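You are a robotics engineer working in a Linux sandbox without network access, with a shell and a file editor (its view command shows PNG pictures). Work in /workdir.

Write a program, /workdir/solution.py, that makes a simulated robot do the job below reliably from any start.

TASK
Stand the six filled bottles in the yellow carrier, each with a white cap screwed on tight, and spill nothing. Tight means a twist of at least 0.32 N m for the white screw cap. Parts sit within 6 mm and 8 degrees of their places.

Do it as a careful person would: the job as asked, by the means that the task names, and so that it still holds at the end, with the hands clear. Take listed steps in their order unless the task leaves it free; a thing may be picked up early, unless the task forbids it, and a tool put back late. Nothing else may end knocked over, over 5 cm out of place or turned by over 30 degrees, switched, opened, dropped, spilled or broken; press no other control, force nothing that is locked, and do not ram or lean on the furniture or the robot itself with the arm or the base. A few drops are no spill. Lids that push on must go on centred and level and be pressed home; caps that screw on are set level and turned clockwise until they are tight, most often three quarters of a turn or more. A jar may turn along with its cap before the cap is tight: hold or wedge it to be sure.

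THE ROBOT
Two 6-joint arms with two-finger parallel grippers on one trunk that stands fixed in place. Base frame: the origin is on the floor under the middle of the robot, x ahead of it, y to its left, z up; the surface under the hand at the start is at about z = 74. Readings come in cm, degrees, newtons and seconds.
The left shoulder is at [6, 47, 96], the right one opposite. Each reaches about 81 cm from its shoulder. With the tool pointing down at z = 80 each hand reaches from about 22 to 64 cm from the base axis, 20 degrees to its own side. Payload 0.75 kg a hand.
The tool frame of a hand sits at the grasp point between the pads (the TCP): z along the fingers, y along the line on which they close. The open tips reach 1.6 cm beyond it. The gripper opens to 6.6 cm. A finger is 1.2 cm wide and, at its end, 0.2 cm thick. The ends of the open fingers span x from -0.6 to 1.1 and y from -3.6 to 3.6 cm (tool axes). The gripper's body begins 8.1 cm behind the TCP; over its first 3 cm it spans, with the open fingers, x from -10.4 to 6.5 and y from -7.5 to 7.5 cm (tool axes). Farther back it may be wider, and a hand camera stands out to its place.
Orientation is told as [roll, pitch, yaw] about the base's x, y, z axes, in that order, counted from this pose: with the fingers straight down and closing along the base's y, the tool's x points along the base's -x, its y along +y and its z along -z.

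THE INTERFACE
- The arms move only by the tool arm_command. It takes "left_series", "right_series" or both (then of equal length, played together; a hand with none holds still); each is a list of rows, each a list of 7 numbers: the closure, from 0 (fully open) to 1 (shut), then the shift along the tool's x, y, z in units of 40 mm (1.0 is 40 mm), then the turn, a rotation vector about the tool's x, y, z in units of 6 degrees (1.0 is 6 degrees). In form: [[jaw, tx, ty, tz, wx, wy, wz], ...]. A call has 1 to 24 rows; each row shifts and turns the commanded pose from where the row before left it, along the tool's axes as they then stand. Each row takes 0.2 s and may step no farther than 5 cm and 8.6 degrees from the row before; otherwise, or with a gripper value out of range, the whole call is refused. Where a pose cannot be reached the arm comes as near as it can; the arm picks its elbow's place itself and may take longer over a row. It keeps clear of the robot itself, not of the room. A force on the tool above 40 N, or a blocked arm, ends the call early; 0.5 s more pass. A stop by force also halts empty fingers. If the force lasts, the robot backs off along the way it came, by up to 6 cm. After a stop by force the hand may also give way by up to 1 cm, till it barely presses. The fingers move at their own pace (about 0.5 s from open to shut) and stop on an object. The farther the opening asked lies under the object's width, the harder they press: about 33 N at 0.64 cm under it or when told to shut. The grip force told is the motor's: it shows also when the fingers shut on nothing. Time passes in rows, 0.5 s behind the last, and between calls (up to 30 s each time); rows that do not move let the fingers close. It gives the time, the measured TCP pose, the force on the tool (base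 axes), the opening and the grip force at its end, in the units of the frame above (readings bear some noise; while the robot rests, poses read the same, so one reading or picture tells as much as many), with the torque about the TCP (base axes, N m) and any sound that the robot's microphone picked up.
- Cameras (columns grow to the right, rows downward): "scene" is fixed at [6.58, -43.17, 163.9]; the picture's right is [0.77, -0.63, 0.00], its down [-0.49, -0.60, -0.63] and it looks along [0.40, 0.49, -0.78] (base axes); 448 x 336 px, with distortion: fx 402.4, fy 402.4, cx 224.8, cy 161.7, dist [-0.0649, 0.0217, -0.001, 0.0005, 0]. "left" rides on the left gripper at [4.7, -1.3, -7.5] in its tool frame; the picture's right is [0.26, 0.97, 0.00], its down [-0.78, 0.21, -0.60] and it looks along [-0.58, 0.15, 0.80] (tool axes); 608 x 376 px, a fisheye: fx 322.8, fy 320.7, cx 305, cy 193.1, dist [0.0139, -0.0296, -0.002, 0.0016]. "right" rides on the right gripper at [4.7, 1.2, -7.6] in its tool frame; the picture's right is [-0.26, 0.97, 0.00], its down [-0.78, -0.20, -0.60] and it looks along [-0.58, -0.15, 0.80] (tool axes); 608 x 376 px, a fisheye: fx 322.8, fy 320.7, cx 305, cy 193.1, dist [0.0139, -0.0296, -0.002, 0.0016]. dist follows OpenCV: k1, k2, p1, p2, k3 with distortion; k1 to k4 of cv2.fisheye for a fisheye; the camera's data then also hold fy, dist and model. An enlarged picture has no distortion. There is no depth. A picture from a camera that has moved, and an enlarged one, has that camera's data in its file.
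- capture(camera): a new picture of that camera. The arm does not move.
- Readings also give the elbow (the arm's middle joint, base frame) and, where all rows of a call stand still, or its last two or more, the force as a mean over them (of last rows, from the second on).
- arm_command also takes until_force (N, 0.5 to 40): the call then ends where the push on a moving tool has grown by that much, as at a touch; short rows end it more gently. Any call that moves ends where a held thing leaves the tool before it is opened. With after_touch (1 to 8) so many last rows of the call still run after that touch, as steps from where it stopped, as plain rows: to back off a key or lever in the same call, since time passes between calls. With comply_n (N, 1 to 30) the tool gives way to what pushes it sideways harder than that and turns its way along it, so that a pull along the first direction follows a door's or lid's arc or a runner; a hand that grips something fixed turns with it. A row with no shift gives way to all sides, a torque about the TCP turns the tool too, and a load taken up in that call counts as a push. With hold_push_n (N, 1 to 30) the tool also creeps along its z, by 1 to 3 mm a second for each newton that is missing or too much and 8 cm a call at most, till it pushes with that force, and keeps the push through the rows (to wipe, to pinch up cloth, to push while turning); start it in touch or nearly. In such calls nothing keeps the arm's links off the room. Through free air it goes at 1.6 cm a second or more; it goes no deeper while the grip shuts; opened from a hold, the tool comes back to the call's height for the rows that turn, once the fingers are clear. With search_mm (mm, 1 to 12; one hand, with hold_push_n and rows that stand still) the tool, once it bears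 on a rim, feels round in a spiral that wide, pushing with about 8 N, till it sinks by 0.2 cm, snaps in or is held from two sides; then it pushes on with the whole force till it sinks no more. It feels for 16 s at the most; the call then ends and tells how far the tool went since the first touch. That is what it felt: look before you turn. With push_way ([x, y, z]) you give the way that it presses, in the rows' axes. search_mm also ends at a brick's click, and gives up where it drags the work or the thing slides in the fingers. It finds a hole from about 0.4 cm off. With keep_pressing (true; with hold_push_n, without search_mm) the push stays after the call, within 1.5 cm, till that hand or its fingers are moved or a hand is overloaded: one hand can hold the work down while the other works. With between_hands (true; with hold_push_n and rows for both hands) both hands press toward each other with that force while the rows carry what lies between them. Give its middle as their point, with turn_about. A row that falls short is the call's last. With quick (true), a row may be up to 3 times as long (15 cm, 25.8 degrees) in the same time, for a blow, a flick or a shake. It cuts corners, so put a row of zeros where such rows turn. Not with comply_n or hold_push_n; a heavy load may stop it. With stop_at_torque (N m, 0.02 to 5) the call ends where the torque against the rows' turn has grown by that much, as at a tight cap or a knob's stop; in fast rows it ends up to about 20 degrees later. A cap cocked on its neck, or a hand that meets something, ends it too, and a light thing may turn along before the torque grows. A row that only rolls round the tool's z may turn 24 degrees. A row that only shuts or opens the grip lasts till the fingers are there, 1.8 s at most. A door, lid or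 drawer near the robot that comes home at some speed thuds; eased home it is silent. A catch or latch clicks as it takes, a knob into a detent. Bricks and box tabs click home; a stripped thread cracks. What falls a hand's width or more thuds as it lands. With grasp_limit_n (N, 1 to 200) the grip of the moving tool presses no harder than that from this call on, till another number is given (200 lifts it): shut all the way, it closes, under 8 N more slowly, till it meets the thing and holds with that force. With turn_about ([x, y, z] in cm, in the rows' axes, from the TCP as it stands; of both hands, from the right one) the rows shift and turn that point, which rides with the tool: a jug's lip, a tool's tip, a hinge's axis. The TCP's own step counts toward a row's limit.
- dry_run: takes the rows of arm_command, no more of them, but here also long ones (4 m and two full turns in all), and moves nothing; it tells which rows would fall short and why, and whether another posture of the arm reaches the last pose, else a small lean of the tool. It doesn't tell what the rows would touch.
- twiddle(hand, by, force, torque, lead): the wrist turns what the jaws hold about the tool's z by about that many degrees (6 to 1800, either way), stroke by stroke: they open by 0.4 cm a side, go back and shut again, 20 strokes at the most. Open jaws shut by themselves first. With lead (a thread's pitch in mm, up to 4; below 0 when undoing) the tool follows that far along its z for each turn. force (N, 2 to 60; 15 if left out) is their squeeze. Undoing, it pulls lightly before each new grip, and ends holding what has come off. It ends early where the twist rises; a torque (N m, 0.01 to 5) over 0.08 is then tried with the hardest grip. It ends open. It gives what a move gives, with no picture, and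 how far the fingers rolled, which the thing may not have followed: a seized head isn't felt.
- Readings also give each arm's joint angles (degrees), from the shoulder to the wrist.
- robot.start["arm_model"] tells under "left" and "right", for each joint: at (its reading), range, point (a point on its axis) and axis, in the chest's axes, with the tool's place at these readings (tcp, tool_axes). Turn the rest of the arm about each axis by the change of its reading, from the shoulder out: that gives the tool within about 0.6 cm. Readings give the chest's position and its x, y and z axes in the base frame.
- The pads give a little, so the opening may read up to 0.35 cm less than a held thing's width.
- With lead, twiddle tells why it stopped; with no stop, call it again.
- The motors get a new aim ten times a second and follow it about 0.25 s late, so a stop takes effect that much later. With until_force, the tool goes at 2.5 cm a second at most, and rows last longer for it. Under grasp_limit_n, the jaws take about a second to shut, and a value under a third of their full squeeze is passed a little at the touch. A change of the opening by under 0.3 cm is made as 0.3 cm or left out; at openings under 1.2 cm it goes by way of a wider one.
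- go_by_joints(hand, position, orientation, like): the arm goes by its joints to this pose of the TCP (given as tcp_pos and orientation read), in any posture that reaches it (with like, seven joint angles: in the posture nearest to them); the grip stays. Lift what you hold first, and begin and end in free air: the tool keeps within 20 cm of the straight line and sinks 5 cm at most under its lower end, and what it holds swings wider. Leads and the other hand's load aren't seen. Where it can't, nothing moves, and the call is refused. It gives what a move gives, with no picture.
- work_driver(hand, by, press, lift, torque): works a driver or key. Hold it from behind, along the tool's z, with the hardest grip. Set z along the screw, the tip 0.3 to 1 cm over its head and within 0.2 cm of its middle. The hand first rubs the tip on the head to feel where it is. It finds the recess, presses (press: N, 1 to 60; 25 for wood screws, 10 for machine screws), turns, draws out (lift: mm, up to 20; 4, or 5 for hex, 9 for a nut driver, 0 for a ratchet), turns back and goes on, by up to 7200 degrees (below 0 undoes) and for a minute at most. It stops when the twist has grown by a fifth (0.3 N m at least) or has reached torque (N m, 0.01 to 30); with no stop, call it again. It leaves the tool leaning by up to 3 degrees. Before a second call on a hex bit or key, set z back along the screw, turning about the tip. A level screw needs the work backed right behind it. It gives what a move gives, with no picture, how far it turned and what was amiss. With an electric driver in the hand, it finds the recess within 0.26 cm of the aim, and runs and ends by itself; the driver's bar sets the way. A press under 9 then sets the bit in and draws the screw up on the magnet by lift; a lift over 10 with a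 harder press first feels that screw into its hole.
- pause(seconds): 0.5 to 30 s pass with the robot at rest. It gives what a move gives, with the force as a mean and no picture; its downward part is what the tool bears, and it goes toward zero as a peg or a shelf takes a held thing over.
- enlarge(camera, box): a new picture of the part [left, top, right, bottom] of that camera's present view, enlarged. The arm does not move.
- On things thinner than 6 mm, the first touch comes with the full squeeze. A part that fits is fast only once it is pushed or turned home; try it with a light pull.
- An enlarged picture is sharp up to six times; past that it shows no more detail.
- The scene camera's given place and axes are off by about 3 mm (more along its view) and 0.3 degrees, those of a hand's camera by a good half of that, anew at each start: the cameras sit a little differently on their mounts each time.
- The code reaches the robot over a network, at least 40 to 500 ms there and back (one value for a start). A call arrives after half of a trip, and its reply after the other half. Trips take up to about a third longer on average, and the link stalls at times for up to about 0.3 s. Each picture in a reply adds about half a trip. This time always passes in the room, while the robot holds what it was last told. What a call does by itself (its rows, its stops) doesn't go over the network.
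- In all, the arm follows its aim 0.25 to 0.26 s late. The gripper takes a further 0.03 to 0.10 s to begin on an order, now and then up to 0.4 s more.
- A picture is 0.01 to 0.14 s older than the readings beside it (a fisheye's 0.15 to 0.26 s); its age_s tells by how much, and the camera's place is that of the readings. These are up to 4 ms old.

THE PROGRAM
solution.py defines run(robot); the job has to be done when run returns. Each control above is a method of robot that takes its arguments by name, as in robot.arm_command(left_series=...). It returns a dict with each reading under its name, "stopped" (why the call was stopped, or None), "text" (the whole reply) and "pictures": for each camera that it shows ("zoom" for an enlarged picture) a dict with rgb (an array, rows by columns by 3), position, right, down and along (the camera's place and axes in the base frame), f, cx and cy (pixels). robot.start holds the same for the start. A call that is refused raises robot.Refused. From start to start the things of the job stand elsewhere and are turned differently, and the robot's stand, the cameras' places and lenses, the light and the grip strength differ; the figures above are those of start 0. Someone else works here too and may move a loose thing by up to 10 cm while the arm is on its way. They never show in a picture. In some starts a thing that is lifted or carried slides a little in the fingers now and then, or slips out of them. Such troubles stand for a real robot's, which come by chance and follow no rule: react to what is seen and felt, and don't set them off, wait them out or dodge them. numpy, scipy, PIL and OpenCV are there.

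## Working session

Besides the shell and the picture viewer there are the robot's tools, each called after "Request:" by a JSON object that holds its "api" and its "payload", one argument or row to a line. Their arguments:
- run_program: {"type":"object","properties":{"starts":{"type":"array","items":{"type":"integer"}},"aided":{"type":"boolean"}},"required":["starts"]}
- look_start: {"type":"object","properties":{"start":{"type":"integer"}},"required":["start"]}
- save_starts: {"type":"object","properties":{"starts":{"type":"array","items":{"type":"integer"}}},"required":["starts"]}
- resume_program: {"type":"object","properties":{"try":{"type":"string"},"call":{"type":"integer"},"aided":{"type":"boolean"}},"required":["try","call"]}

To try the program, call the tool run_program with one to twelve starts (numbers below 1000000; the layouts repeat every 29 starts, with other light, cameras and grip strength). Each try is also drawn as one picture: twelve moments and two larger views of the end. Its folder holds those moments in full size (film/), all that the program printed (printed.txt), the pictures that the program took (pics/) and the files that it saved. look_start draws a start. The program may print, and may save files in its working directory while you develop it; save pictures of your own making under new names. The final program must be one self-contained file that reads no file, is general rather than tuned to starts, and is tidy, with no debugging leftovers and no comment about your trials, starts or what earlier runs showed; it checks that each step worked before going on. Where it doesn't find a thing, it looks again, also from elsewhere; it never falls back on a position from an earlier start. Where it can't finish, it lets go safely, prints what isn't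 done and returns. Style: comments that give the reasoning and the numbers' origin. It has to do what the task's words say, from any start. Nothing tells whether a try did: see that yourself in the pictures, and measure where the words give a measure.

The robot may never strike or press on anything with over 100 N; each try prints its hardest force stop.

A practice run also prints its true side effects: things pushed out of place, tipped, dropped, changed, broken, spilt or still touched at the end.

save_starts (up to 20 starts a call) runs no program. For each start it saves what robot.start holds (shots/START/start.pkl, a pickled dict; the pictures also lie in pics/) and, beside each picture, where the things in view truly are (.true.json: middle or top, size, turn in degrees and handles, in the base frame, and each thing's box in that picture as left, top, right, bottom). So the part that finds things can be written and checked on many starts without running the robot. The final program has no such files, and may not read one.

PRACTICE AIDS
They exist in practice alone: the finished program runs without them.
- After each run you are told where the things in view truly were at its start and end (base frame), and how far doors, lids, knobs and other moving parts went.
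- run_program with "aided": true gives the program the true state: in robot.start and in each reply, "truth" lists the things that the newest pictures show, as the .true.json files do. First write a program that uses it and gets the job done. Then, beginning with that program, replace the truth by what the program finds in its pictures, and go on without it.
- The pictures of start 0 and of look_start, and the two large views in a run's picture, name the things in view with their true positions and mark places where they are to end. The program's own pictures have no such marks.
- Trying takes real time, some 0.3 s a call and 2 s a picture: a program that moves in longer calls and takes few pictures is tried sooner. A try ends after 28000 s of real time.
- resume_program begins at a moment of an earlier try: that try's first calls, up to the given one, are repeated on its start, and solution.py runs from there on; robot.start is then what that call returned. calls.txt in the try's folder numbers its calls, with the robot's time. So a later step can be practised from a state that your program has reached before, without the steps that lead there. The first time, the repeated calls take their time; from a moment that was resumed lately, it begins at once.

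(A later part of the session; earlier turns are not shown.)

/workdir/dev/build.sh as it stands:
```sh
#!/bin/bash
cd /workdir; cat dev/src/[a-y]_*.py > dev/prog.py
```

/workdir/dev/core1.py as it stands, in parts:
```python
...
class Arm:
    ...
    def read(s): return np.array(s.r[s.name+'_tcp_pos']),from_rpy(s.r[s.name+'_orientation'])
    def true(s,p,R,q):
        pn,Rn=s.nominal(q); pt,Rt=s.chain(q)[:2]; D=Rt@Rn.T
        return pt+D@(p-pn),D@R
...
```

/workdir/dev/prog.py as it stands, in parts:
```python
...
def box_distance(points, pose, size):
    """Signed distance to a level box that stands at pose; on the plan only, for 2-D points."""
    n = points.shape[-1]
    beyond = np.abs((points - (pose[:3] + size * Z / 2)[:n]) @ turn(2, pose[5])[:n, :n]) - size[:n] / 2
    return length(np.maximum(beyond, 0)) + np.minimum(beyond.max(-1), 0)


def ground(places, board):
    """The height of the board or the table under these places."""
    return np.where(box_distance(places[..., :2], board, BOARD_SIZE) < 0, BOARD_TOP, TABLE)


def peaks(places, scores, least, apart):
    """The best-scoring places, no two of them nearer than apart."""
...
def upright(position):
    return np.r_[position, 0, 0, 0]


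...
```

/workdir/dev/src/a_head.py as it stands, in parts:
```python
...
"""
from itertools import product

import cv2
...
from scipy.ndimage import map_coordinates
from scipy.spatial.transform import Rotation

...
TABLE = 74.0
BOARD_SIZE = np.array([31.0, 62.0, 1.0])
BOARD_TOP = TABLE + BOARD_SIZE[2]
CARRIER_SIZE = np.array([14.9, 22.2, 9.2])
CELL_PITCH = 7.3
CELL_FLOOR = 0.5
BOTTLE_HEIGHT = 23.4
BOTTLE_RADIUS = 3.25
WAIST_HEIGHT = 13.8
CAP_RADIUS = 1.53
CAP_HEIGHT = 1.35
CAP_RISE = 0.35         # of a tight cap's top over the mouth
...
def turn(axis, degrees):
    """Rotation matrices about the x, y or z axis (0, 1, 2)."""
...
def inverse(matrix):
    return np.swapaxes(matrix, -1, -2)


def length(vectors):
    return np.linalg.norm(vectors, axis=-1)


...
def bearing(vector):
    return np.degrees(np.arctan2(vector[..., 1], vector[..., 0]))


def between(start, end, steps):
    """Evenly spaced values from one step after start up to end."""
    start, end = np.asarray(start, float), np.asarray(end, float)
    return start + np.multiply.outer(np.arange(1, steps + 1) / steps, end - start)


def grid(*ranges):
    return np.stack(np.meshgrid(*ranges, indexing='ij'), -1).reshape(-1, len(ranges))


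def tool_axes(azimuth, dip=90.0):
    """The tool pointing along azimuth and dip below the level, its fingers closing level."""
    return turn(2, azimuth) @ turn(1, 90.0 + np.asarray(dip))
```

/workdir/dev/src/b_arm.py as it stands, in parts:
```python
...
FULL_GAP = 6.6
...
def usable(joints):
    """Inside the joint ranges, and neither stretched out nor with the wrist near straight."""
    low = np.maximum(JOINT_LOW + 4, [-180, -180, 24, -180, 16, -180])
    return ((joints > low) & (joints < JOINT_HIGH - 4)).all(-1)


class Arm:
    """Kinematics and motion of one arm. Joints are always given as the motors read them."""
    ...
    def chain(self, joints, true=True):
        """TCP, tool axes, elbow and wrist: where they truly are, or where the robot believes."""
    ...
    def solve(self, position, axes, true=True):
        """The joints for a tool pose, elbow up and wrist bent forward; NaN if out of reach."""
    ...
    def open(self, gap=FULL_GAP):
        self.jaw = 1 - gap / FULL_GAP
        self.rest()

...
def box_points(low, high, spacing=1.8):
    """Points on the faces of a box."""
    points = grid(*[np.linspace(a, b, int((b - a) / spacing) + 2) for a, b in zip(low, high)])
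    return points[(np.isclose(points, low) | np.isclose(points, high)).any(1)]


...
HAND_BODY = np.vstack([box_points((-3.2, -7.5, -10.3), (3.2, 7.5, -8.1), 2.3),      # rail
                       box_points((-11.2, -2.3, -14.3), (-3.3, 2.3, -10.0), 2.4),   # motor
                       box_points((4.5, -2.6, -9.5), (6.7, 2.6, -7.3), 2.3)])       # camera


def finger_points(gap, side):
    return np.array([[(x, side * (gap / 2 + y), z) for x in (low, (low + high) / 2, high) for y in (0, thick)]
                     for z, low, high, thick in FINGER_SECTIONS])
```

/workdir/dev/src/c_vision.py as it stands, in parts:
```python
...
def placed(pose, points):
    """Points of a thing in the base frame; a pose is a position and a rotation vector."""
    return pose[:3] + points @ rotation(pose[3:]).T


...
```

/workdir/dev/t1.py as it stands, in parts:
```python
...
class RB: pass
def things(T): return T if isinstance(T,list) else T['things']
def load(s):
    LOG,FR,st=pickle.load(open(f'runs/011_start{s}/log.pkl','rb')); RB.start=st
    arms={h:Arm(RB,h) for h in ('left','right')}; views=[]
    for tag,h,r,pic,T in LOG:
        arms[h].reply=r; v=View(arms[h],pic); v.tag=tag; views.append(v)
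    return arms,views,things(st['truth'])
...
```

View /workdir/dev/a.png

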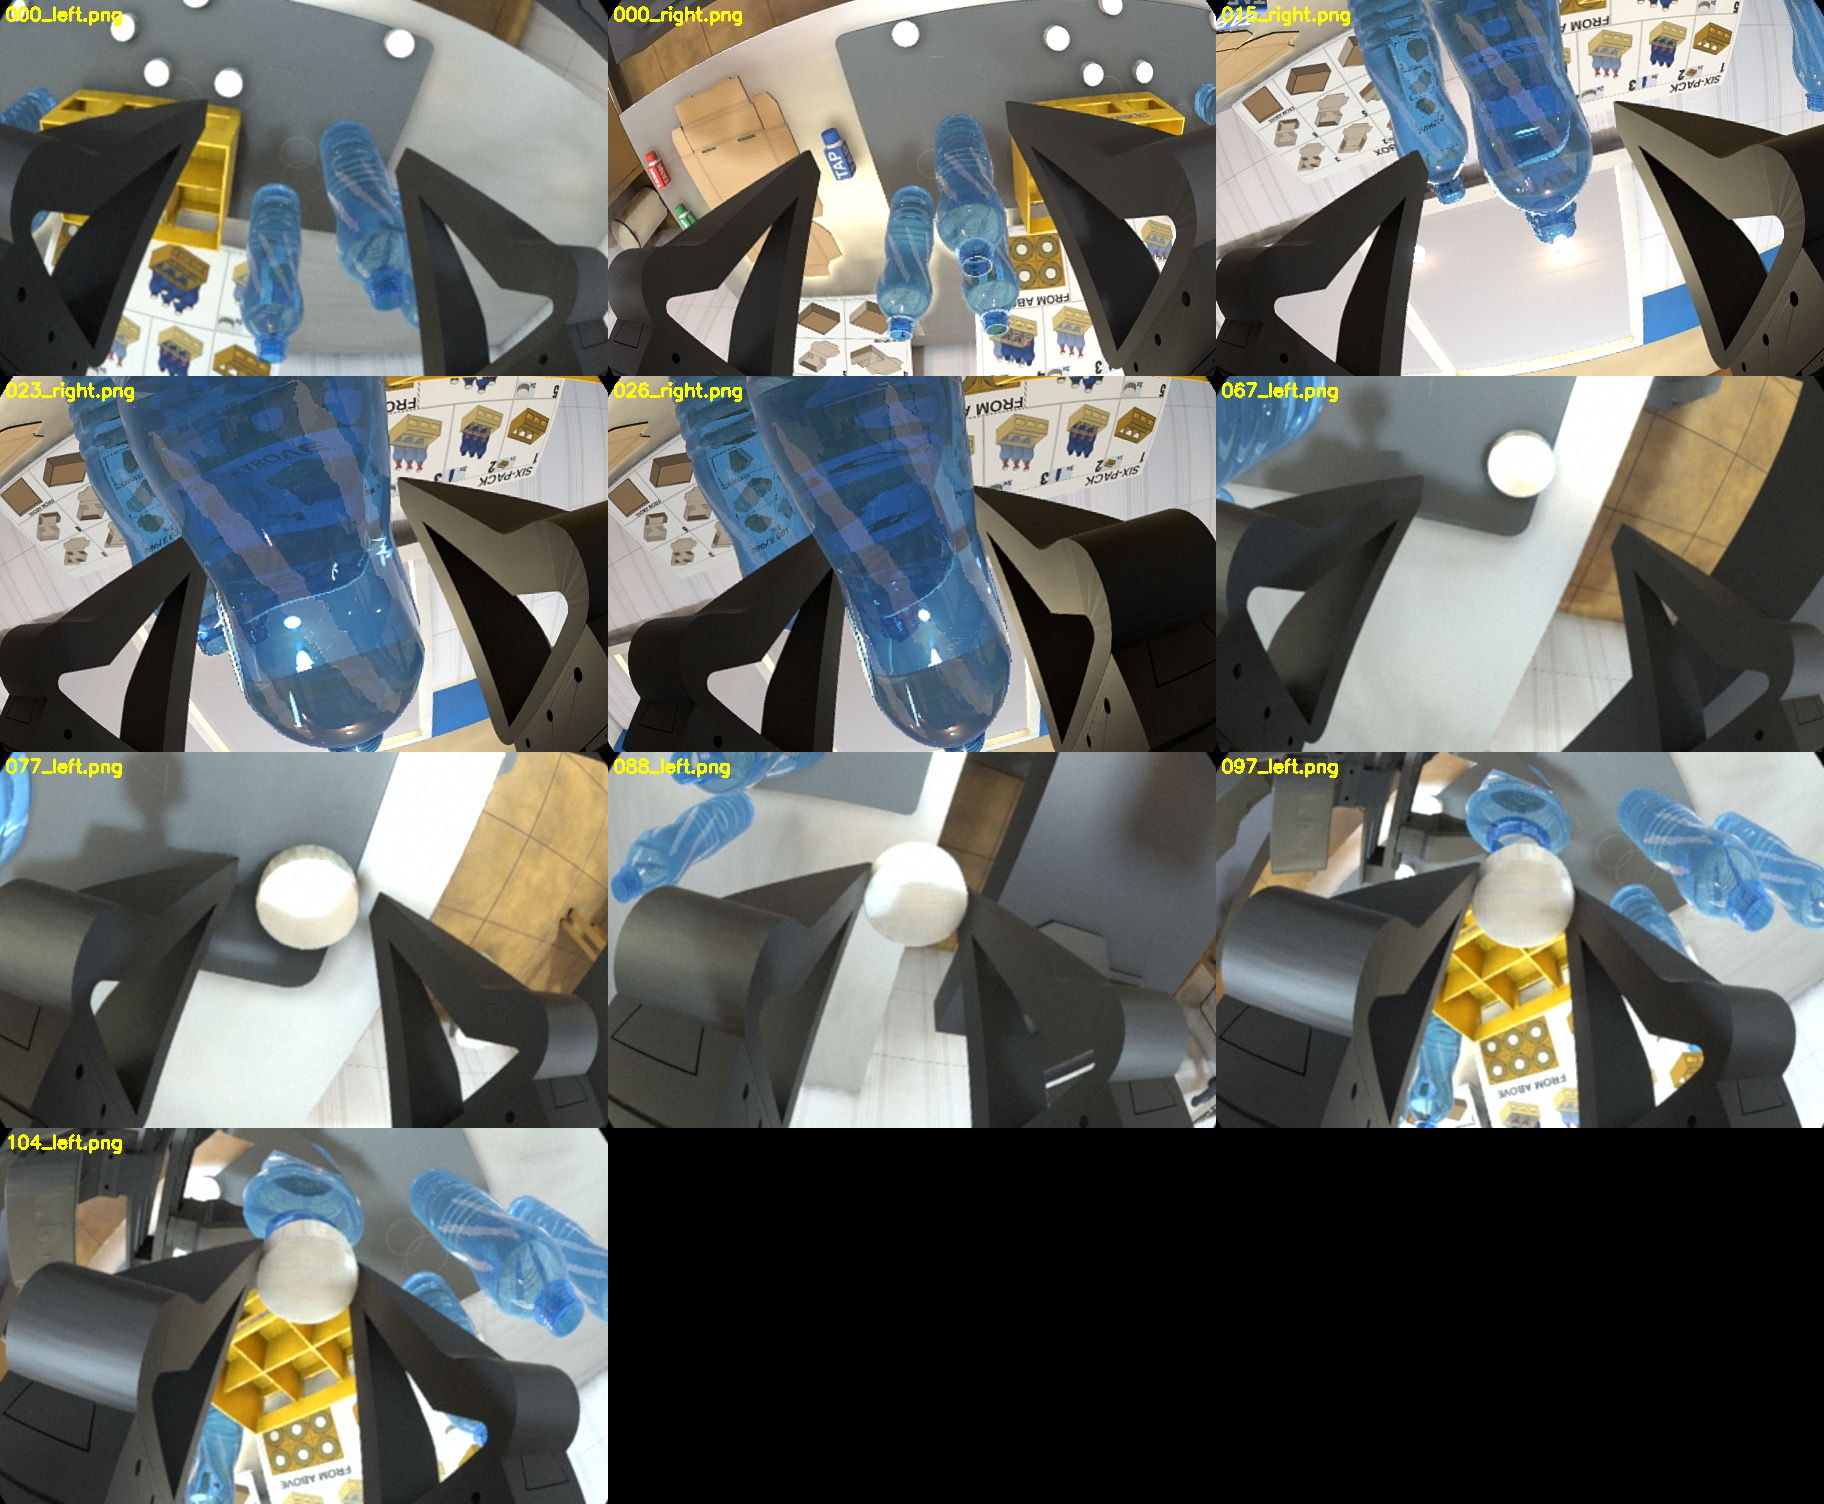

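```bash
cd /workdir; python - <<'E'
p='dev/src/a_head.py'; s=open(p).read()
s=s.replace('from itertools import product\n','from collections import namedtuple\nfrom itertools import permutations, product\n')
s=s.replace('from scipy.spatial.transform','from scipy.sparse.csgraph import dijkstra\nfrom scipy.spatial.transform')
open(p,'w').write(s)
p='dev/src/b_arm.py'; s=open(p).read()
s+='''
def body(arm, joints, gap):
    """Hand and forearm as balls: their middles and radii. The fingers' points come first."""
    position, axes, elbow, wrist = arm.chain(joints)
    hand = np.vstack([finger_points(gap, -1).reshape(-1, 3), finger_points(gap, 1).reshape(-1, 3), HAND_BODY])
    links = np.concatenate([between(position - 11 * axes[..., 2], wrist, 3), between(wrist, elbow, 7)])
    return (np.concatenate([position[..., None, :] + hand @ inverse(axes), np.moveaxis(links, 0, -2)], -2),
            np.r_[np.zeros(len(hand)), np.full(len(links), LINK_RADIUS)])


'''
s=s.replace("\n\ndef finger_points","\nLINK_RADIUS = 4.5\n\n\ndef finger_points").replace("# camera\n\nLINK","# camera\nLINK")
open(p,'w').write(s)
E
cat > dev/src/e_plan.py <<'E'
# ---------------------------------------------------------------------------------- planning

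CEILING = 102.5         # free of the bottles (99.3) and of the leaflet behind them (100.5)
STAND_OFF = 6.0         # how far back along the tool a hand stops to look before it grips
NECK_GAP, CAP_GAP = 5.0, 4.6
LOW_LIFT = 2.3          # a foot this high passes over loose caps
HIGH_LIFT = 10.7        # and this high it passes 1.5 cm over the carrier's rim

Grip = namedtuple('Grip', 'arm thing axes')
Carry = namedtuple('Carry', 'arm bottle goal path')
Capping = namedtuple('Capping', 'capper hold pick')


class World:
    """What stands where. A bottle is given by the middle of its mouth, a cap by that of its top."""

    def __init__(self, carrier, board, bottles, caps):
        self.carrier, self.board, self.bottles, self.caps = carrier, board, list(bottles), list(caps)

    def moved(self, thing, *place):
        """The world with a thing put at place, or taken out if none is given."""
        def swap(things):
            return [new for old in things for new in (place if old is thing else [old])]
        return World(self.carrier, self.board, swap(self.bottles), swap(self.caps))

    def cells(self):
        """Where the mouths of the six stowed bottles belong."""
        plan = grid([-0.5, 0.5], [-1, 0, 1], [0]) * CELL_PITCH
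        return placed(self.carrier, plan + (CELL_FLOOR + BOTTLE_HEIGHT) * Z)

    def unstowed(self):
        return [bottle for bottle in self.bottles if box_distance(bottle[:2], self.carrier, CARRIER_SIZE) > 0]

    def free_cells(self):
        """The cells to fill next: the far row first, as a filled near row bars the way to it."""
        free = [cell for cell in self.cells() if gap_to(self.bottles, cell) > BOTTLE_RADIUS]
        return [cell for cell in free if cell[0] > max(other[0] for other in free) - CELL_PITCH / 2]

    def spots(self, step, radius, height):
        """Places on the board where a thing of this radius fits, and how much room it has there."""
        reach = BOARD_SIZE[:2] / 2 - radius - 0.3
        places = placed(self.board, grid(*[np.linspace(-r, r, int(2 * r / step) + 1) for r in reach], [0]))
        places[:, 2] = BOARD_TOP + height
        room = np.min([gap_to(self.bottles, places) - BOTTLE_RADIUS, gap_to(self.caps, places) - CAP_RADIUS,
                       box_distance(places[:, :2], self.carrier, CARRIER_SIZE)], 0) - radius
        return places[room > 0.8], room[room > 0.8]

    def room(self, arm, joints, gap):
        """How far the arm stays from everything at these joints; -inf where they are not usable."""
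        points, radii = body(arm, np.nan_to_num(joints), gap)
        x, y, z = np.moveaxis(points, -1, 0)
        # The leaflet leans back from 3 cm behind the board. Only fingers may come near the ground.
        leaflet = np.maximum(self.board[0] + 18.5 + 0.45 * (z - TABLE) - x, np.abs(y - self.board[1]) - 25)
        room = np.where(np.arange(len(radii)) < 2 * finger_points(gap, 1)[..., 0].size, np.inf,
                        np.minimum(z - BOARD_TOP, leaflet))
        room = np.minimum(room, np.maximum(x - 18.3, z - 83.3))     # the robot's own platform
        room = np.minimum(room, box_distance(points, self.carrier, CARRIER_SIZE))
        for a, b, c in self.bottles:
            radius = np.clip(c - z - 0.2, CAP_RADIUS, BOTTLE_RADIUS)
            room = np.minimum(room, np.maximum(np.hypot(x - a, y - b) - radius, z - c - CAP_RISE))
        for a, b, c in self.caps:
            room = np.minimum(room, np.maximum(np.hypot(x - a, y - b) - CAP_RADIUS, z - c))
        return np.where(usable(joints), (room - radii).min(-1), -np.inf)


def gap_to(things, places):
    """The distance on the plan from places to the nearest of things."""
    return np.min([length((places - thing)[..., :2]) for thing in things] + [np.full(places.shape[:-1], 99.0)], 0)


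def raised(joints, degrees):
    """The hands work at shoulder height, so this one joint lifts them straight up from anywhere."""
    return joints - np.multiply.outer(degrees, [0, 1, 0, 0, 0, 0])


def lowest(arm, joints):
    points, radii = body(arm, joints, FULL_GAP)
    return (points[..., 2] - radii).min(-1)


def room_to_grip(world, arm, position, axes, gap):
    """The least room on the way to each of these grips: down from above, then along the tool."""
    line = arm.solve(position - np.multiply.outer([0, STAND_OFF / 2, STAND_OFF], axes[..., 2]), axes)
    descent = raised(line[-1][None], np.arange(3, 28, 3.0)[:, None])
    return world.room(arm, np.concatenate([line, descent]), gap).min(0)


def top_grip(mouth, axes):
    """The TCP for holding a neck or its cap: the pads' middle 0.5 cm under the mouth."""
    return mouth - 0.5 * Z - 0.6 * axes[..., 2]


def waist_grip(mouth):
    return mouth + (WAIST_HEIGHT - BOTTLE_HEIGHT) * Z


def cap_grip(top, axes):
    """The TCP for taking a loose cap, with the finger tips 0.25 cm off the ground."""
    height = 0.25 - CAP_HEIGHT - 1.6 * axes[..., 2, 2] - 0.85 * axes[..., 2, 0]
    return top - 1.1 * axes[..., 2] * [1, 1, 0] + height[..., None] * Z


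def route(world, start, goal, low):
    """The corners of a short and roomy way for a bottle, or None; a high one passes over the carrier."""
    nodes = np.vstack([start, goal, placed(world.board, grid(np.linspace(-12, 12, 11), np.linspace(-29, 29, 21), [0])),
                       world.cells(), placed(world.carrier, grid([-12, 12], [-CELL_PITCH, 0, CELL_PITCH], [0]))])[:, :2]
    legs = nodes - nodes[:, None]

    def passes(things, radius):
        nearest = np.full(legs.shape[:2], 99.0)
        for thing in things:
            offset = (thing[:2] - nodes)[:, None]
            share = np.clip((offset * legs).sum(-1) / np.maximum((legs * legs).sum(-1), 1e-9), 0, 1)
            nearest = np.minimum(nearest, length(offset - share[..., None] * legs))
        return nearest - radius - BOTTLE_RADIUS

    room, toll = passes(world.bottles, BOTTLE_RADIUS), 1.0
    if low:
        walls = box_points(-CARRIER_SIZE[:2] / 2, CARRIER_SIZE[:2] / 2, 2.5)
        room = np.minimum(room, passes(placed(world.carrier, np.c_[walls, 0 * walls[:, 0]]), 0.2))
        toll = 1 + 2 * (passes(world.caps, CAP_RADIUS) < 0.5)   # should it slip, it had better land flat
    # Neighbours in the carrier leave 0.8 cm; 5 cm for each corner keeps the way simple.
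    cost = np.where(room > 0.4, 5 + length(legs) * (toll + 3 * np.maximum(2.5 - room, 0) ** 2), 0)
    total, before = dijkstra(cost, indices=0, return_predecessors=True)
    if not np.isfinite(total[1]):
        return None
    way = [1]
    while way[-1]:
        way.append(before[way[-1]])
    return nodes[way[::-1]]


def plan_carry(world, arms, bottle, goal, lift, margin):
    """How to take a bottle by its top to goal: the tool's poses along the lifted way, or None.

    The tool keeps its dip, so the bottle stays upright, and swings freely about the vertical.
    """
    others = world.moved(bottle)
    corners = route(others, bottle, goal, lift == LOW_LIFT)
    if corners is None:
        return None
    plan = np.vstack([corners[0]] + [between(a, b, int(length(b - a) / 1.2) + 1)
                                     for a, b in zip(corners[:-1], corners[1:])])
    mouths = np.c_[plan, np.full(len(plan), BOARD_TOP + BOTTLE_HEIGHT + lift)]
    dips, swings = np.arange(30, 61, 5.0), np.arange(-40, 41, 10.0)

    def axes_at(arm, mouth, dip, swing):
        return tool_axes(bearing(mouth - arm.shoulder) + swing, dip)

    options = []
    for arm in arms:
        ends = []
        for end, over in ((bottle, mouths[0]), (goal, mouths[-1])):
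            axes = axes_at(arm, end, *grid(dips, swings).T)
            joints = arm.solve(top_grip(over, axes), axes)
            room = np.where(usable(joints), room_to_grip(others, arm, top_grip(end, axes), axes, NECK_GAP), -np.inf)
            # Room counts most; then a bent elbow and wrist, which leave slack for corrections.
            ease = np.minimum(room, 2.5) + np.nan_to_num(np.minimum(joints[:, [2, 4]], [50, 35])).sum(1) / 30
            ends.append(np.where(room > margin, ease, -np.inf).reshape(len(dips), len(swings)))
        scores = (ends[0][:, :, None] + ends[1][:, None] - np.abs(dips - 42)[:, None, None] / 20
                  - np.abs(swings - swings[:, None]) / 60 - np.abs(swings) / 200)
        options += [(-scores[d, a, b], arm, dips[d], swings[a], swings[b]) for d, a, b in np.argwhere(np.isfinite(scores))]
    for _, arm, dip, first, last in sorted(options, key=lambda option: option[0])[:40]:
        axes = axes_at(arm, mouths, dip, np.linspace(first, last, len(mouths)))
        path = arm.solve(top_grip(mouths, axes), axes)
        if others.room(arm, path, 3.0).min() > margin:
            return Carry(arm, bottle, goal, path)
    return None


def plan_stowing(world, arms, bottle, margin):
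    """The way into a free cell, the one hardest to reach first."""
    for cell in sorted(world.free_cells(), key=lambda c: -min(length(c - arm.shoulder) for arm in arms)):
        carry = plan_carry(world, arms, bottle, cell, HIGH_LIFT, margin)
        if carry:
            return carry
    return None


def plan_hold(world, arm, bottle, margin):
    """A grip on the waist. It dips by only 10 degrees, to stay under the hand that caps."""
    axes = tool_axes(arm.sign * np.arange(-10, 121, 5.0), 10.0)
    position = np.tile(waist_grip(bottle), (len(axes), 1))
    room = room_to_grip(world.moved(bottle), arm, position, axes, FULL_GAP)
    joints = np.nan_to_num(arm.solve(position, axes))
    ease = np.minimum(room, 3) + np.minimum(joints[:, [2, 4]], [55, 45]).sum(1) / 30 - np.abs(joints[:, 3:]).max(1) / 100
    return Grip(arm, bottle, axes[np.where(room > margin, ease, -np.inf).argmax()]) if room.max() > margin else None


def plan_pick(world, arm, cap, margin):
    """An upright grip on a loose cap."""
    axes = tool_axes(np.arange(0, 360, 15.0))
    room = room_to_grip(world.moved(cap), arm, cap_grip(cap, axes), axes, CAP_GAP)
    ease = np.minimum(room, 3) - np.abs(np.nan_to_num(arm.solve(cap_grip(cap, axes), axes)[:, 5])) / 200
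    return Grip(arm, cap, axes[ease.argmax()]) if room.max() > margin else None


def reaches_over(arm, mouth):
    """Whether the upright tool can work over this mouth: 5 cm short of its limit at that height."""
    return length((mouth - arm.shoulder)[..., :2]) < 50.5


def plan_capping(world, arms, bottle, capped, margin):
    """Who holds this bottle and who caps it, with which cap (if it has none yet), or None."""
    for capper, holder in permutations(arms):
        hold = reaches_over(capper, bottle) and plan_hold(world, holder, bottle, margin)
        if not hold:
            continue
        if capped:
            return Capping(capper, hold, None)
        # Caps near the carrier go first: stowed bottles will crowd them.
        for cap in sorted(world.caps, key=lambda top: box_distance(top[:2], world.carrier, CARRIER_SIZE)):
            pick = plan_pick(world, capper, cap, margin)
            if pick:
                return Capping(capper, hold, pick)
    return None


def plan_round(world, arms, bottles, capped, margin):
    """For one of these bottles: the way to a work place (None if it stands on one) and the capping."""
    options = [(0, bottle, bottle) for bottle in bottles]
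    for bottle in bottles:
        spots, room = world.moved(bottle).spots(2.0, BOTTLE_RADIUS, BOTTLE_HEIGHT)
        # The holder needs the spot within 76 cm of its shoulder.
        good = (np.any([reaches_over(arm, spots) for arm in arms], 0) & (length(spots - bottle) > 2)
                & np.all([length(spots - arm.shoulder) < 76 for arm in arms], 0))
        cost = length(spots - bottle) + 4 * np.maximum(3.5 - room, 0) + 0.5 * spots[:, 0]
        options += [(cost[(spots == spot).all(1)][0], bottle, spot)
                    for spot in peaks(spots[good], -cost[good], -np.inf, 2.5)]
    for _, bottle, spot in sorted(options, key=lambda option: option[0]):
        then = world.moved(bottle, spot)
        capping = plan_capping(then, arms, spot, capped, margin)
        carry = capping and spot is not bottle and plan_carry(world, arms, bottle, spot, LOW_LIFT, margin)
        if capping and (carry or spot is bottle) and plan_stowing(then, arms, spot, margin):
            return carry, capping
    return None


E
bash dev/build.sh; cat > dev/t7.py <<'E'
import sys,json,glob,os; sys.path.insert(0,'dev')
from t1 import *
def layout(s):
    T={}
    for c in ('scene','left','right'):
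        for t in json.load(open(f'shots/{s}/pics/000_{c}.true.json'))['things']: T[(t['name'],tuple(t['centre']))]=t
    g=lambda n:[np.r_[t['centre'][:2],t['foot_top_z'][1]] for k,t in T.items() if k[0]==n]
    car=upright(g('bottle carrier')[0]); car[2]=75; board=car-[5.5,0,1,0,0,0]
    return World(car,board,g('filled bottle'),[c+[0,0,.05] for c in g('white screw cap')])
RB.start=pickle.load(open('shots/0/start.pkl','rb')); arms=[Arm(RB,h) for h in('right','left')]
def dip(a,q): return np.degrees(np.arcsin(-a.chain(q)[1][2,2]))
if __name__=='__main__':
  for s in map(int,sys.argv[1:]):
    w=layout(s); o=f'{s} car{w.carrier[:2]}'
    while w.unstowed() and w.caps:
        t=time.time()
        for m in (1.2,0.6):
            r=plan_round(w,arms,w.unstowed(),False,m)
            if r: break
        if not r: o+=f'\n  STUCK {np.array(w.unstowed())[:,:2].tolist()} caps {np.array(w.caps)[:,:2].tolist()} t{time.time()-t:.0f}'; break
        carry,cp=r; b=cp.hold.thing
        if carry: w=w.moved(carry.bottle,carry.goal)
        w=w.moved(cp.pick.thing); st=plan_stowing(w,arms,b,m); w=w.moved(b,st.goal)
        o+=f'\n  m{m} t{time.time()-t:.0f} '+(f'{carry.arm.name[0]} {carry.bottle[:2].round()} n{len(carry.path)} d{dip(carry.arm,carry.path[0]):.0f}' if carry else 'stay')+f' -> {b[:2].round()} cap {cp.capper.name[0]} {cp.pick.thing[:2].round()} az{bearing(cp.hold.axes[:,2]):.0f} stow {st.arm.name[0]} {st.goal[:2].round()} n{len(st.path)} d{dip(st.arm,st.path[0]):.0f}'
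    print(o,flush=True)
E
time python dev/t7.py 0 1 4 7
```

```text
0 car[49.6  1. ]
  m1.2 t0 stay -> [45. 18.] cap l [36.  5.] az40 stow l [53.  1.] n18 d40
  m1.2 t0 stay -> [ 38. -16.] cap r [32. -4.] az-30 stow r [53. -6.] n21 d40
  m1.2 t1 r [ 50. -16.] n9 d40 -> [ 41. -16.] cap r [31.  6.] az-30 stow l [53.  8.] n34 d30
  m1.2 t1 l [55. 18.] n11 d40 -> [43. 18.] cap l [30.  1.] az40 stow l [46.  1.] n18 d45
  m1.2 t1 r [ 56. -26.] n24 d40 -> [ 32. -14.] cap r [ 38. -24.] az-90 stow r [46. -6.] n15 d45
  STUCK [[54.1, 38.6]] caps [[37.4, 13.5]] t1
1 car[54.6 -4. ]
  m1.2 t1 l [50. 16.] n5 d40 -> [46. 17.] cap l [36. -4.] az40 stow l [58.  3.] n17 d40
  m1.2 t1 r [ 46. -25.] n10 d40 -> [ 37. -21.] cap r [35.  3.] az-40 stow r [58. -4.] n26 d35
  m0.6 t5 l [62. 16.] n17 d40 -> [44. 15.] cap l [34. 12.] az25 stow r [ 58. -11.] n35 d30
  STUCK [[57.6, 33.5], [59.6, -21.5], [56.6, -31.0]] caps [[43.8, 7.3], [36.3, 18.4], [43.1, -13.5]] t3
4 car[ 54.6 -14. ]
  m1.2 t1 l [45.  5.] n9 d40 -> [44. 13.] cap l [36. -4.] az25 stow r [58. -7.] n23 d35
  m1.2 t1 r [ 53. -32.] n24 d40 -> [ 37. -19.] cap r [ 34. -34.] az-95 stow r [ 58. -14.] n23 d45
  m1.2 t1 r [ 44. -40.] n25 d40 -> [ 37. -19.] cap r [ 43. -33.] az-95 stow r [ 58. -21.] n23 d45
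  m1.2 t1 l [60.  4.] n32 d40 -> [ 37. -11.] cap r [ 41. -27.] az-100 stow r [51. -7.] n14 d45
  STUCK [[59.3, 12.5], [56.6, -41.0]] caps [[42.7, -4.8], [36.2, 12.7]] t1
7 car[44.6 -4. ]
  m1.2 t1 l [43. 22.] n4 d40 -> [42. 19.] cap l [29. 16.] az40 stow l [48.  3.] n19 d40
  m1.2 t1 l [50. 14.] n6 d40 -> [45. 15.] cap l [36. 23.] az25 stow l [48. -4.] n29 d30
  m1.2 t1 r [ 36. -24.] n20 d40 -> [27. -7.] cap r [ 28. -19.] az-100 stow r [ 48. -11.] n23 d40
  m1.2 t1 r [ 46. -21.] n8 d40 -> [ 38. -21.] cap r [ 27. -25.] az-45 stow r [41.  3.] n23 d45
  STUCK [[53.3, 26.6], [46.6, -31.0]] caps [[53.9, -20.0], [33.7, -12.5]] t6
real	0m28.920s
user	0m28.073s
sys	0m0.928s
```

```bash
cd /workdir; python - <<'E'
p='dev/src/e_plan.py'; s=open(p).read()
a=s.index('def plan_pick'); b=s.index('def reaches_over')
s=s[:a]+'''def plan_pick(world, arm, cap, margin, dip=90.0):
    """A grip on a loose cap; only an upright one will do for screwing it on."""
    swings = np.arange(0, 360, 15.0) if dip == 90 else np.arange(-60, 61, 10.0)
    axes = tool_axes(bearing(cap - arm.shoulder) + swings, dip)
    room = room_to_grip(world.moved(cap), arm, cap_grip(cap, axes), axes, CAP_GAP)
    ease = np.minimum(room, 3) - np.abs(np.nan_to_num(arm.solve(cap_grip(cap, axes), axes)[:, 5])) / 200
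    return Grip(arm, cap, axes[ease.argmax()]) if room.max() > margin else None


'''+s[b:]
s+='''def plan_cap_move(world, arms, bottles, capped, margin):
    """Grips to take up and set down a cap that is in the way or that no upright tool can get at."""
    for cap in world.caps:
        without = world.moved(cap)
        plan = plan_round(without, arms, bottles, True, margin)
        if not plan:
            continue
        carry, capping = plan
        then = without.moved(carry.bottle, carry.goal, carry.bottle) if carry else without
        spots, room = then.spots(2.0, CAP_RADIUS, CAP_HEIGHT)
        ease = np.minimum(room, 4) + np.minimum(gap_to(then.bottles, spots), 15) - length(spots - cap) / 20
        ease[length((spots - capping.capper.shoulder)[:, :2]) > 55] = -np.inf
        for spot in peaks(spots, ease, -np.inf, 3.0)[:12]:
            if not capped and not plan_pick(then, capping.capper, spot, margin + 0.5):
                continue
            for dip, arm in product((70.0, 90.0, 55.0, 45.0), arms):
                grips = plan_pick(world, arm, cap, margin, dip), plan_pick(without, arm, spot, margin, dip)
                if all(grips):
                    return grips
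    return None


'''
open(p,'w').write(s)
E
bash dev/build.sh; cat > dev/t8.py <<'E'
import sys; sys.path.insert(0,'dev')
from t7 import *
def perturb(w,rng):
    while True:
        isb=rng.random()<.6; t=(w.bottles if isb else w.caps)[rng.integers(5)]; a=rng.uniform(0,360); p=t+turn(2,a)[:,0]*rng.uniform(4,10)
        o=w.moved(t); r=BOTTLE_RADIUS if isb else CAP_RADIUS
        if box_distance(p[:2],w.board,BOARD_SIZE)<-r and gap_to(o.bottles,p)>r+4.2 and gap_to(o.caps,p)>r+2.5 and box_distance(p[:2],w.carrier,CARRIER_SIZE)>r+1:
            p[2]=BOARD_TOP+(BOTTLE_HEIGHT if isb else CAP_HEIGHT); return w.moved(t,p)
def sim(w):
    o=''; T=time.time(); n=0
    while w.unstowed() and w.caps:
        r=g=None
        for m in (1.2,0.6):
            r=plan_round(w,arms,w.unstowed(),False,m)
            if r: break
            g=plan_cap_move(w,arms,w.unstowed(),False,m)
            if g: break
        if g:
            o+=f' [cap {g[0].arm.name[0]} d{np.degrees(np.arcsin(-g[0].axes[2,2])):.0f} {g[0].thing[:2].round()}>{g[1].thing[:2].round()}]'; w=w.moved(g[0].thing,g[1].thing); n+=1
            if n>8: return o+' LOOP'
            continue
        if not r: return o+f' STUCK {np.array(w.unstowed())[:,:2].round(1).tolist()} caps {np.array(w.caps)[:,:2].round(1).tolist()}'
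        carry,cp=r; b=cp.hold.thing
        if carry: w=w.moved(carry.bottle,carry.goal)
        w=w.moved(cp.pick.thing); st=plan_stowing(w,arms,b,m); w=w.moved(b,st.goal)
        o+=f' {"!" if m<1 else ""}{carry.arm.name[0] if carry else "-"}{cp.capper.name[0]}{st.arm.name[0]}'
    return o+f' t{time.time()-T:.0f}'
if __name__=='__main__':
  for s in map(int,sys.argv[2:]):
    w=layout(s)
    if int(sys.argv[1]): w=perturb(w,np.random.default_rng(s+100*int(sys.argv[1])))
    print(s,w.carrier[:2],sim(w),flush=True)
E
export OMP_NUM_THREADS=1; python dev/t8.py 0 0 1 2 3 4 5 6 7 8 9 10 11 12 13 > /tmp/a.txt & python dev/t8.py 0 14 15 16 18 19 20 21 22 23 24 25 26 27 28 > /tmp/b.txt; wait; cat /tmp/a.txt /tmp/b.txt
```

```text
0 [49.6  1. ]  -ll -rr rrl lll rrr [cap l d70 [37. 14.]>[30.  8.]] lll t6
1 [54.6 -4. ]  lll rrr [cap r d70 [34. 12.]>[35. -1.]] rrr [cap l d70 [44.  7.]>[38.  3.]] lll [cap l d70 [36. 18.]>[35. -1.]] rrr [cap r d70 [ 43. -14.]>[35.  1.]] llr t18
2 [49.6 -9. ]  -ll llr rrr [cap r d70 [39.  1.]>[35.  0.]] lll [cap r d45 [ 47. -28.]>[ 37. -38.]] rrr [cap r d45 [39. -9.]>[30. -6.]] rrr t15
3 [49.6  1. ]  rrl -rr lll rrr lll rll t5
4 [ 54.6 -14. ]  llr rrr rrr lrr [cap r d55 [43. -5.]>[35.  1.]] llr [cap l d70 [36. 13.]>[35. -1.]] rrr t7
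5 [ 49.6 -14. ]  rlr rrr rrr [cap r d70 [36.  9.]>[30.  5.]] lll [cap r d70 [ 34. -10.]>[30. -1.]] llr rrr t8
6 [ 49.6 -14. ]  -lr lrr rrr rrl [cap l d55 [42.  1.]>[33.  1.]] rrr [cap r d55 [ 39. -11.]>[30. -1.]] llr t11
7 [44.6 -4. ]  lll lll rrr rrr [cap r d70 [ 34. -12.]>[30. -7.]] rrr [cap r d70 [ 54. -20.]>[25. -3.]] llr t16
8 [49.6  1. ]  -ll rrr lll rlr llr [cap r d55 [39. -4.]>[30. -4.]] rrl t14
9 [ 49.6 -14. ]  -lr llr rrr rrr rrr [cap r d45 [39. -7.]>[33.  1.]] llr t7
10 [54.6 -9. ]  lll rrr rrr [cap l d70 [35. 16.]>[35.  4.]] lll [cap l d70 [40. 13.]>[35.  2.]] llr [cap r d70 [ 36. -15.]>[35. -6.]] rrr t11
11 [49.6  1. ]  rrr lll rrr lll rlr [cap r d55 [ 39. -10.]>[30. -2.]] lll t7
12 [49.6  1. ]  -lr -rr lll rrr llr [cap r d45 [39. -7.]>[30. -4.]] rrl t9
13 [49.6  1. ]  -rr llr lll rrl lll [cap r d55 [39. -2.]>[30. -2.]] rrl t11
14 [49.6 -9. ]  lll rrr lrr lll rrr [cap r d70 [ 37. -15.]>[30. -8.]] rrr t10
15 [49.6  1. ]  -lr -rr rrl rrr [cap r d70 [ 37. -13.]>[30. -2.]] lll [cap r d55 [38. -2.]>[30. -2.]] lll t14
16 [49.6 -9. ]  -ll llr rrr rrl rrr [cap l d55 [44.  6.]>[30.  4.]] llr t10
18 [49.6  1. ]  -rr lll rrr lll [cap l d70 [39. 10.]>[30.  2.]] rrr [cap r d55 [39.  2.]>[30.  2.]] lll t10
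19 [49.6  1. ]  -rr rrr lll [cap l d45 [48. 18.]>[30.  2.]] rrr [cap l d70 [37. 15.]>[30.  8.]] lll t11
20 [54.6  1. ]  -rl llr rrl rrr lrr [cap l d70 [43. 15.]>[35.  4.]] lll t6
21 [49.6 -4. ]  -ll llr rrr rrl rrr t7
22 [49.6  1. ]  -rr lll rrr lll rrr [cap r d55 [39. -8.]>[30. -2.]] lll t7
23 [49.6 -9. ]  -lr rrr llr rrr [cap r d55 [38. -1.]>[30.  0.]] rrr [cap r d55 [ 37. -12.]>[30. -2.]] llr t11
24 [49.6  1. ]  -ll -rr lll rrr lll [cap r d70 [ 37. -12.]>[30. -4.]] rrl t9
25 [54.6 -4. ]  rrr rrr rrr lll lrr [cap l d70 [40. 13.]>[35.  1.]] llr t11
26 [49.6 -9. ]  lll rrr lrr lll [cap r d70 [ 30. -14.]>[30. -6.]] rrr [cap r d55 [38.  3.]>[30.  2.]] rrr t11
27 [49.6  1. ]  -lr -rr lll llr rlr [cap l d70 [44. 16.]>[30.  2.]] rrl t13
28 [49.6  1. ]  rrl rrr lll rrr lll rll t9
```

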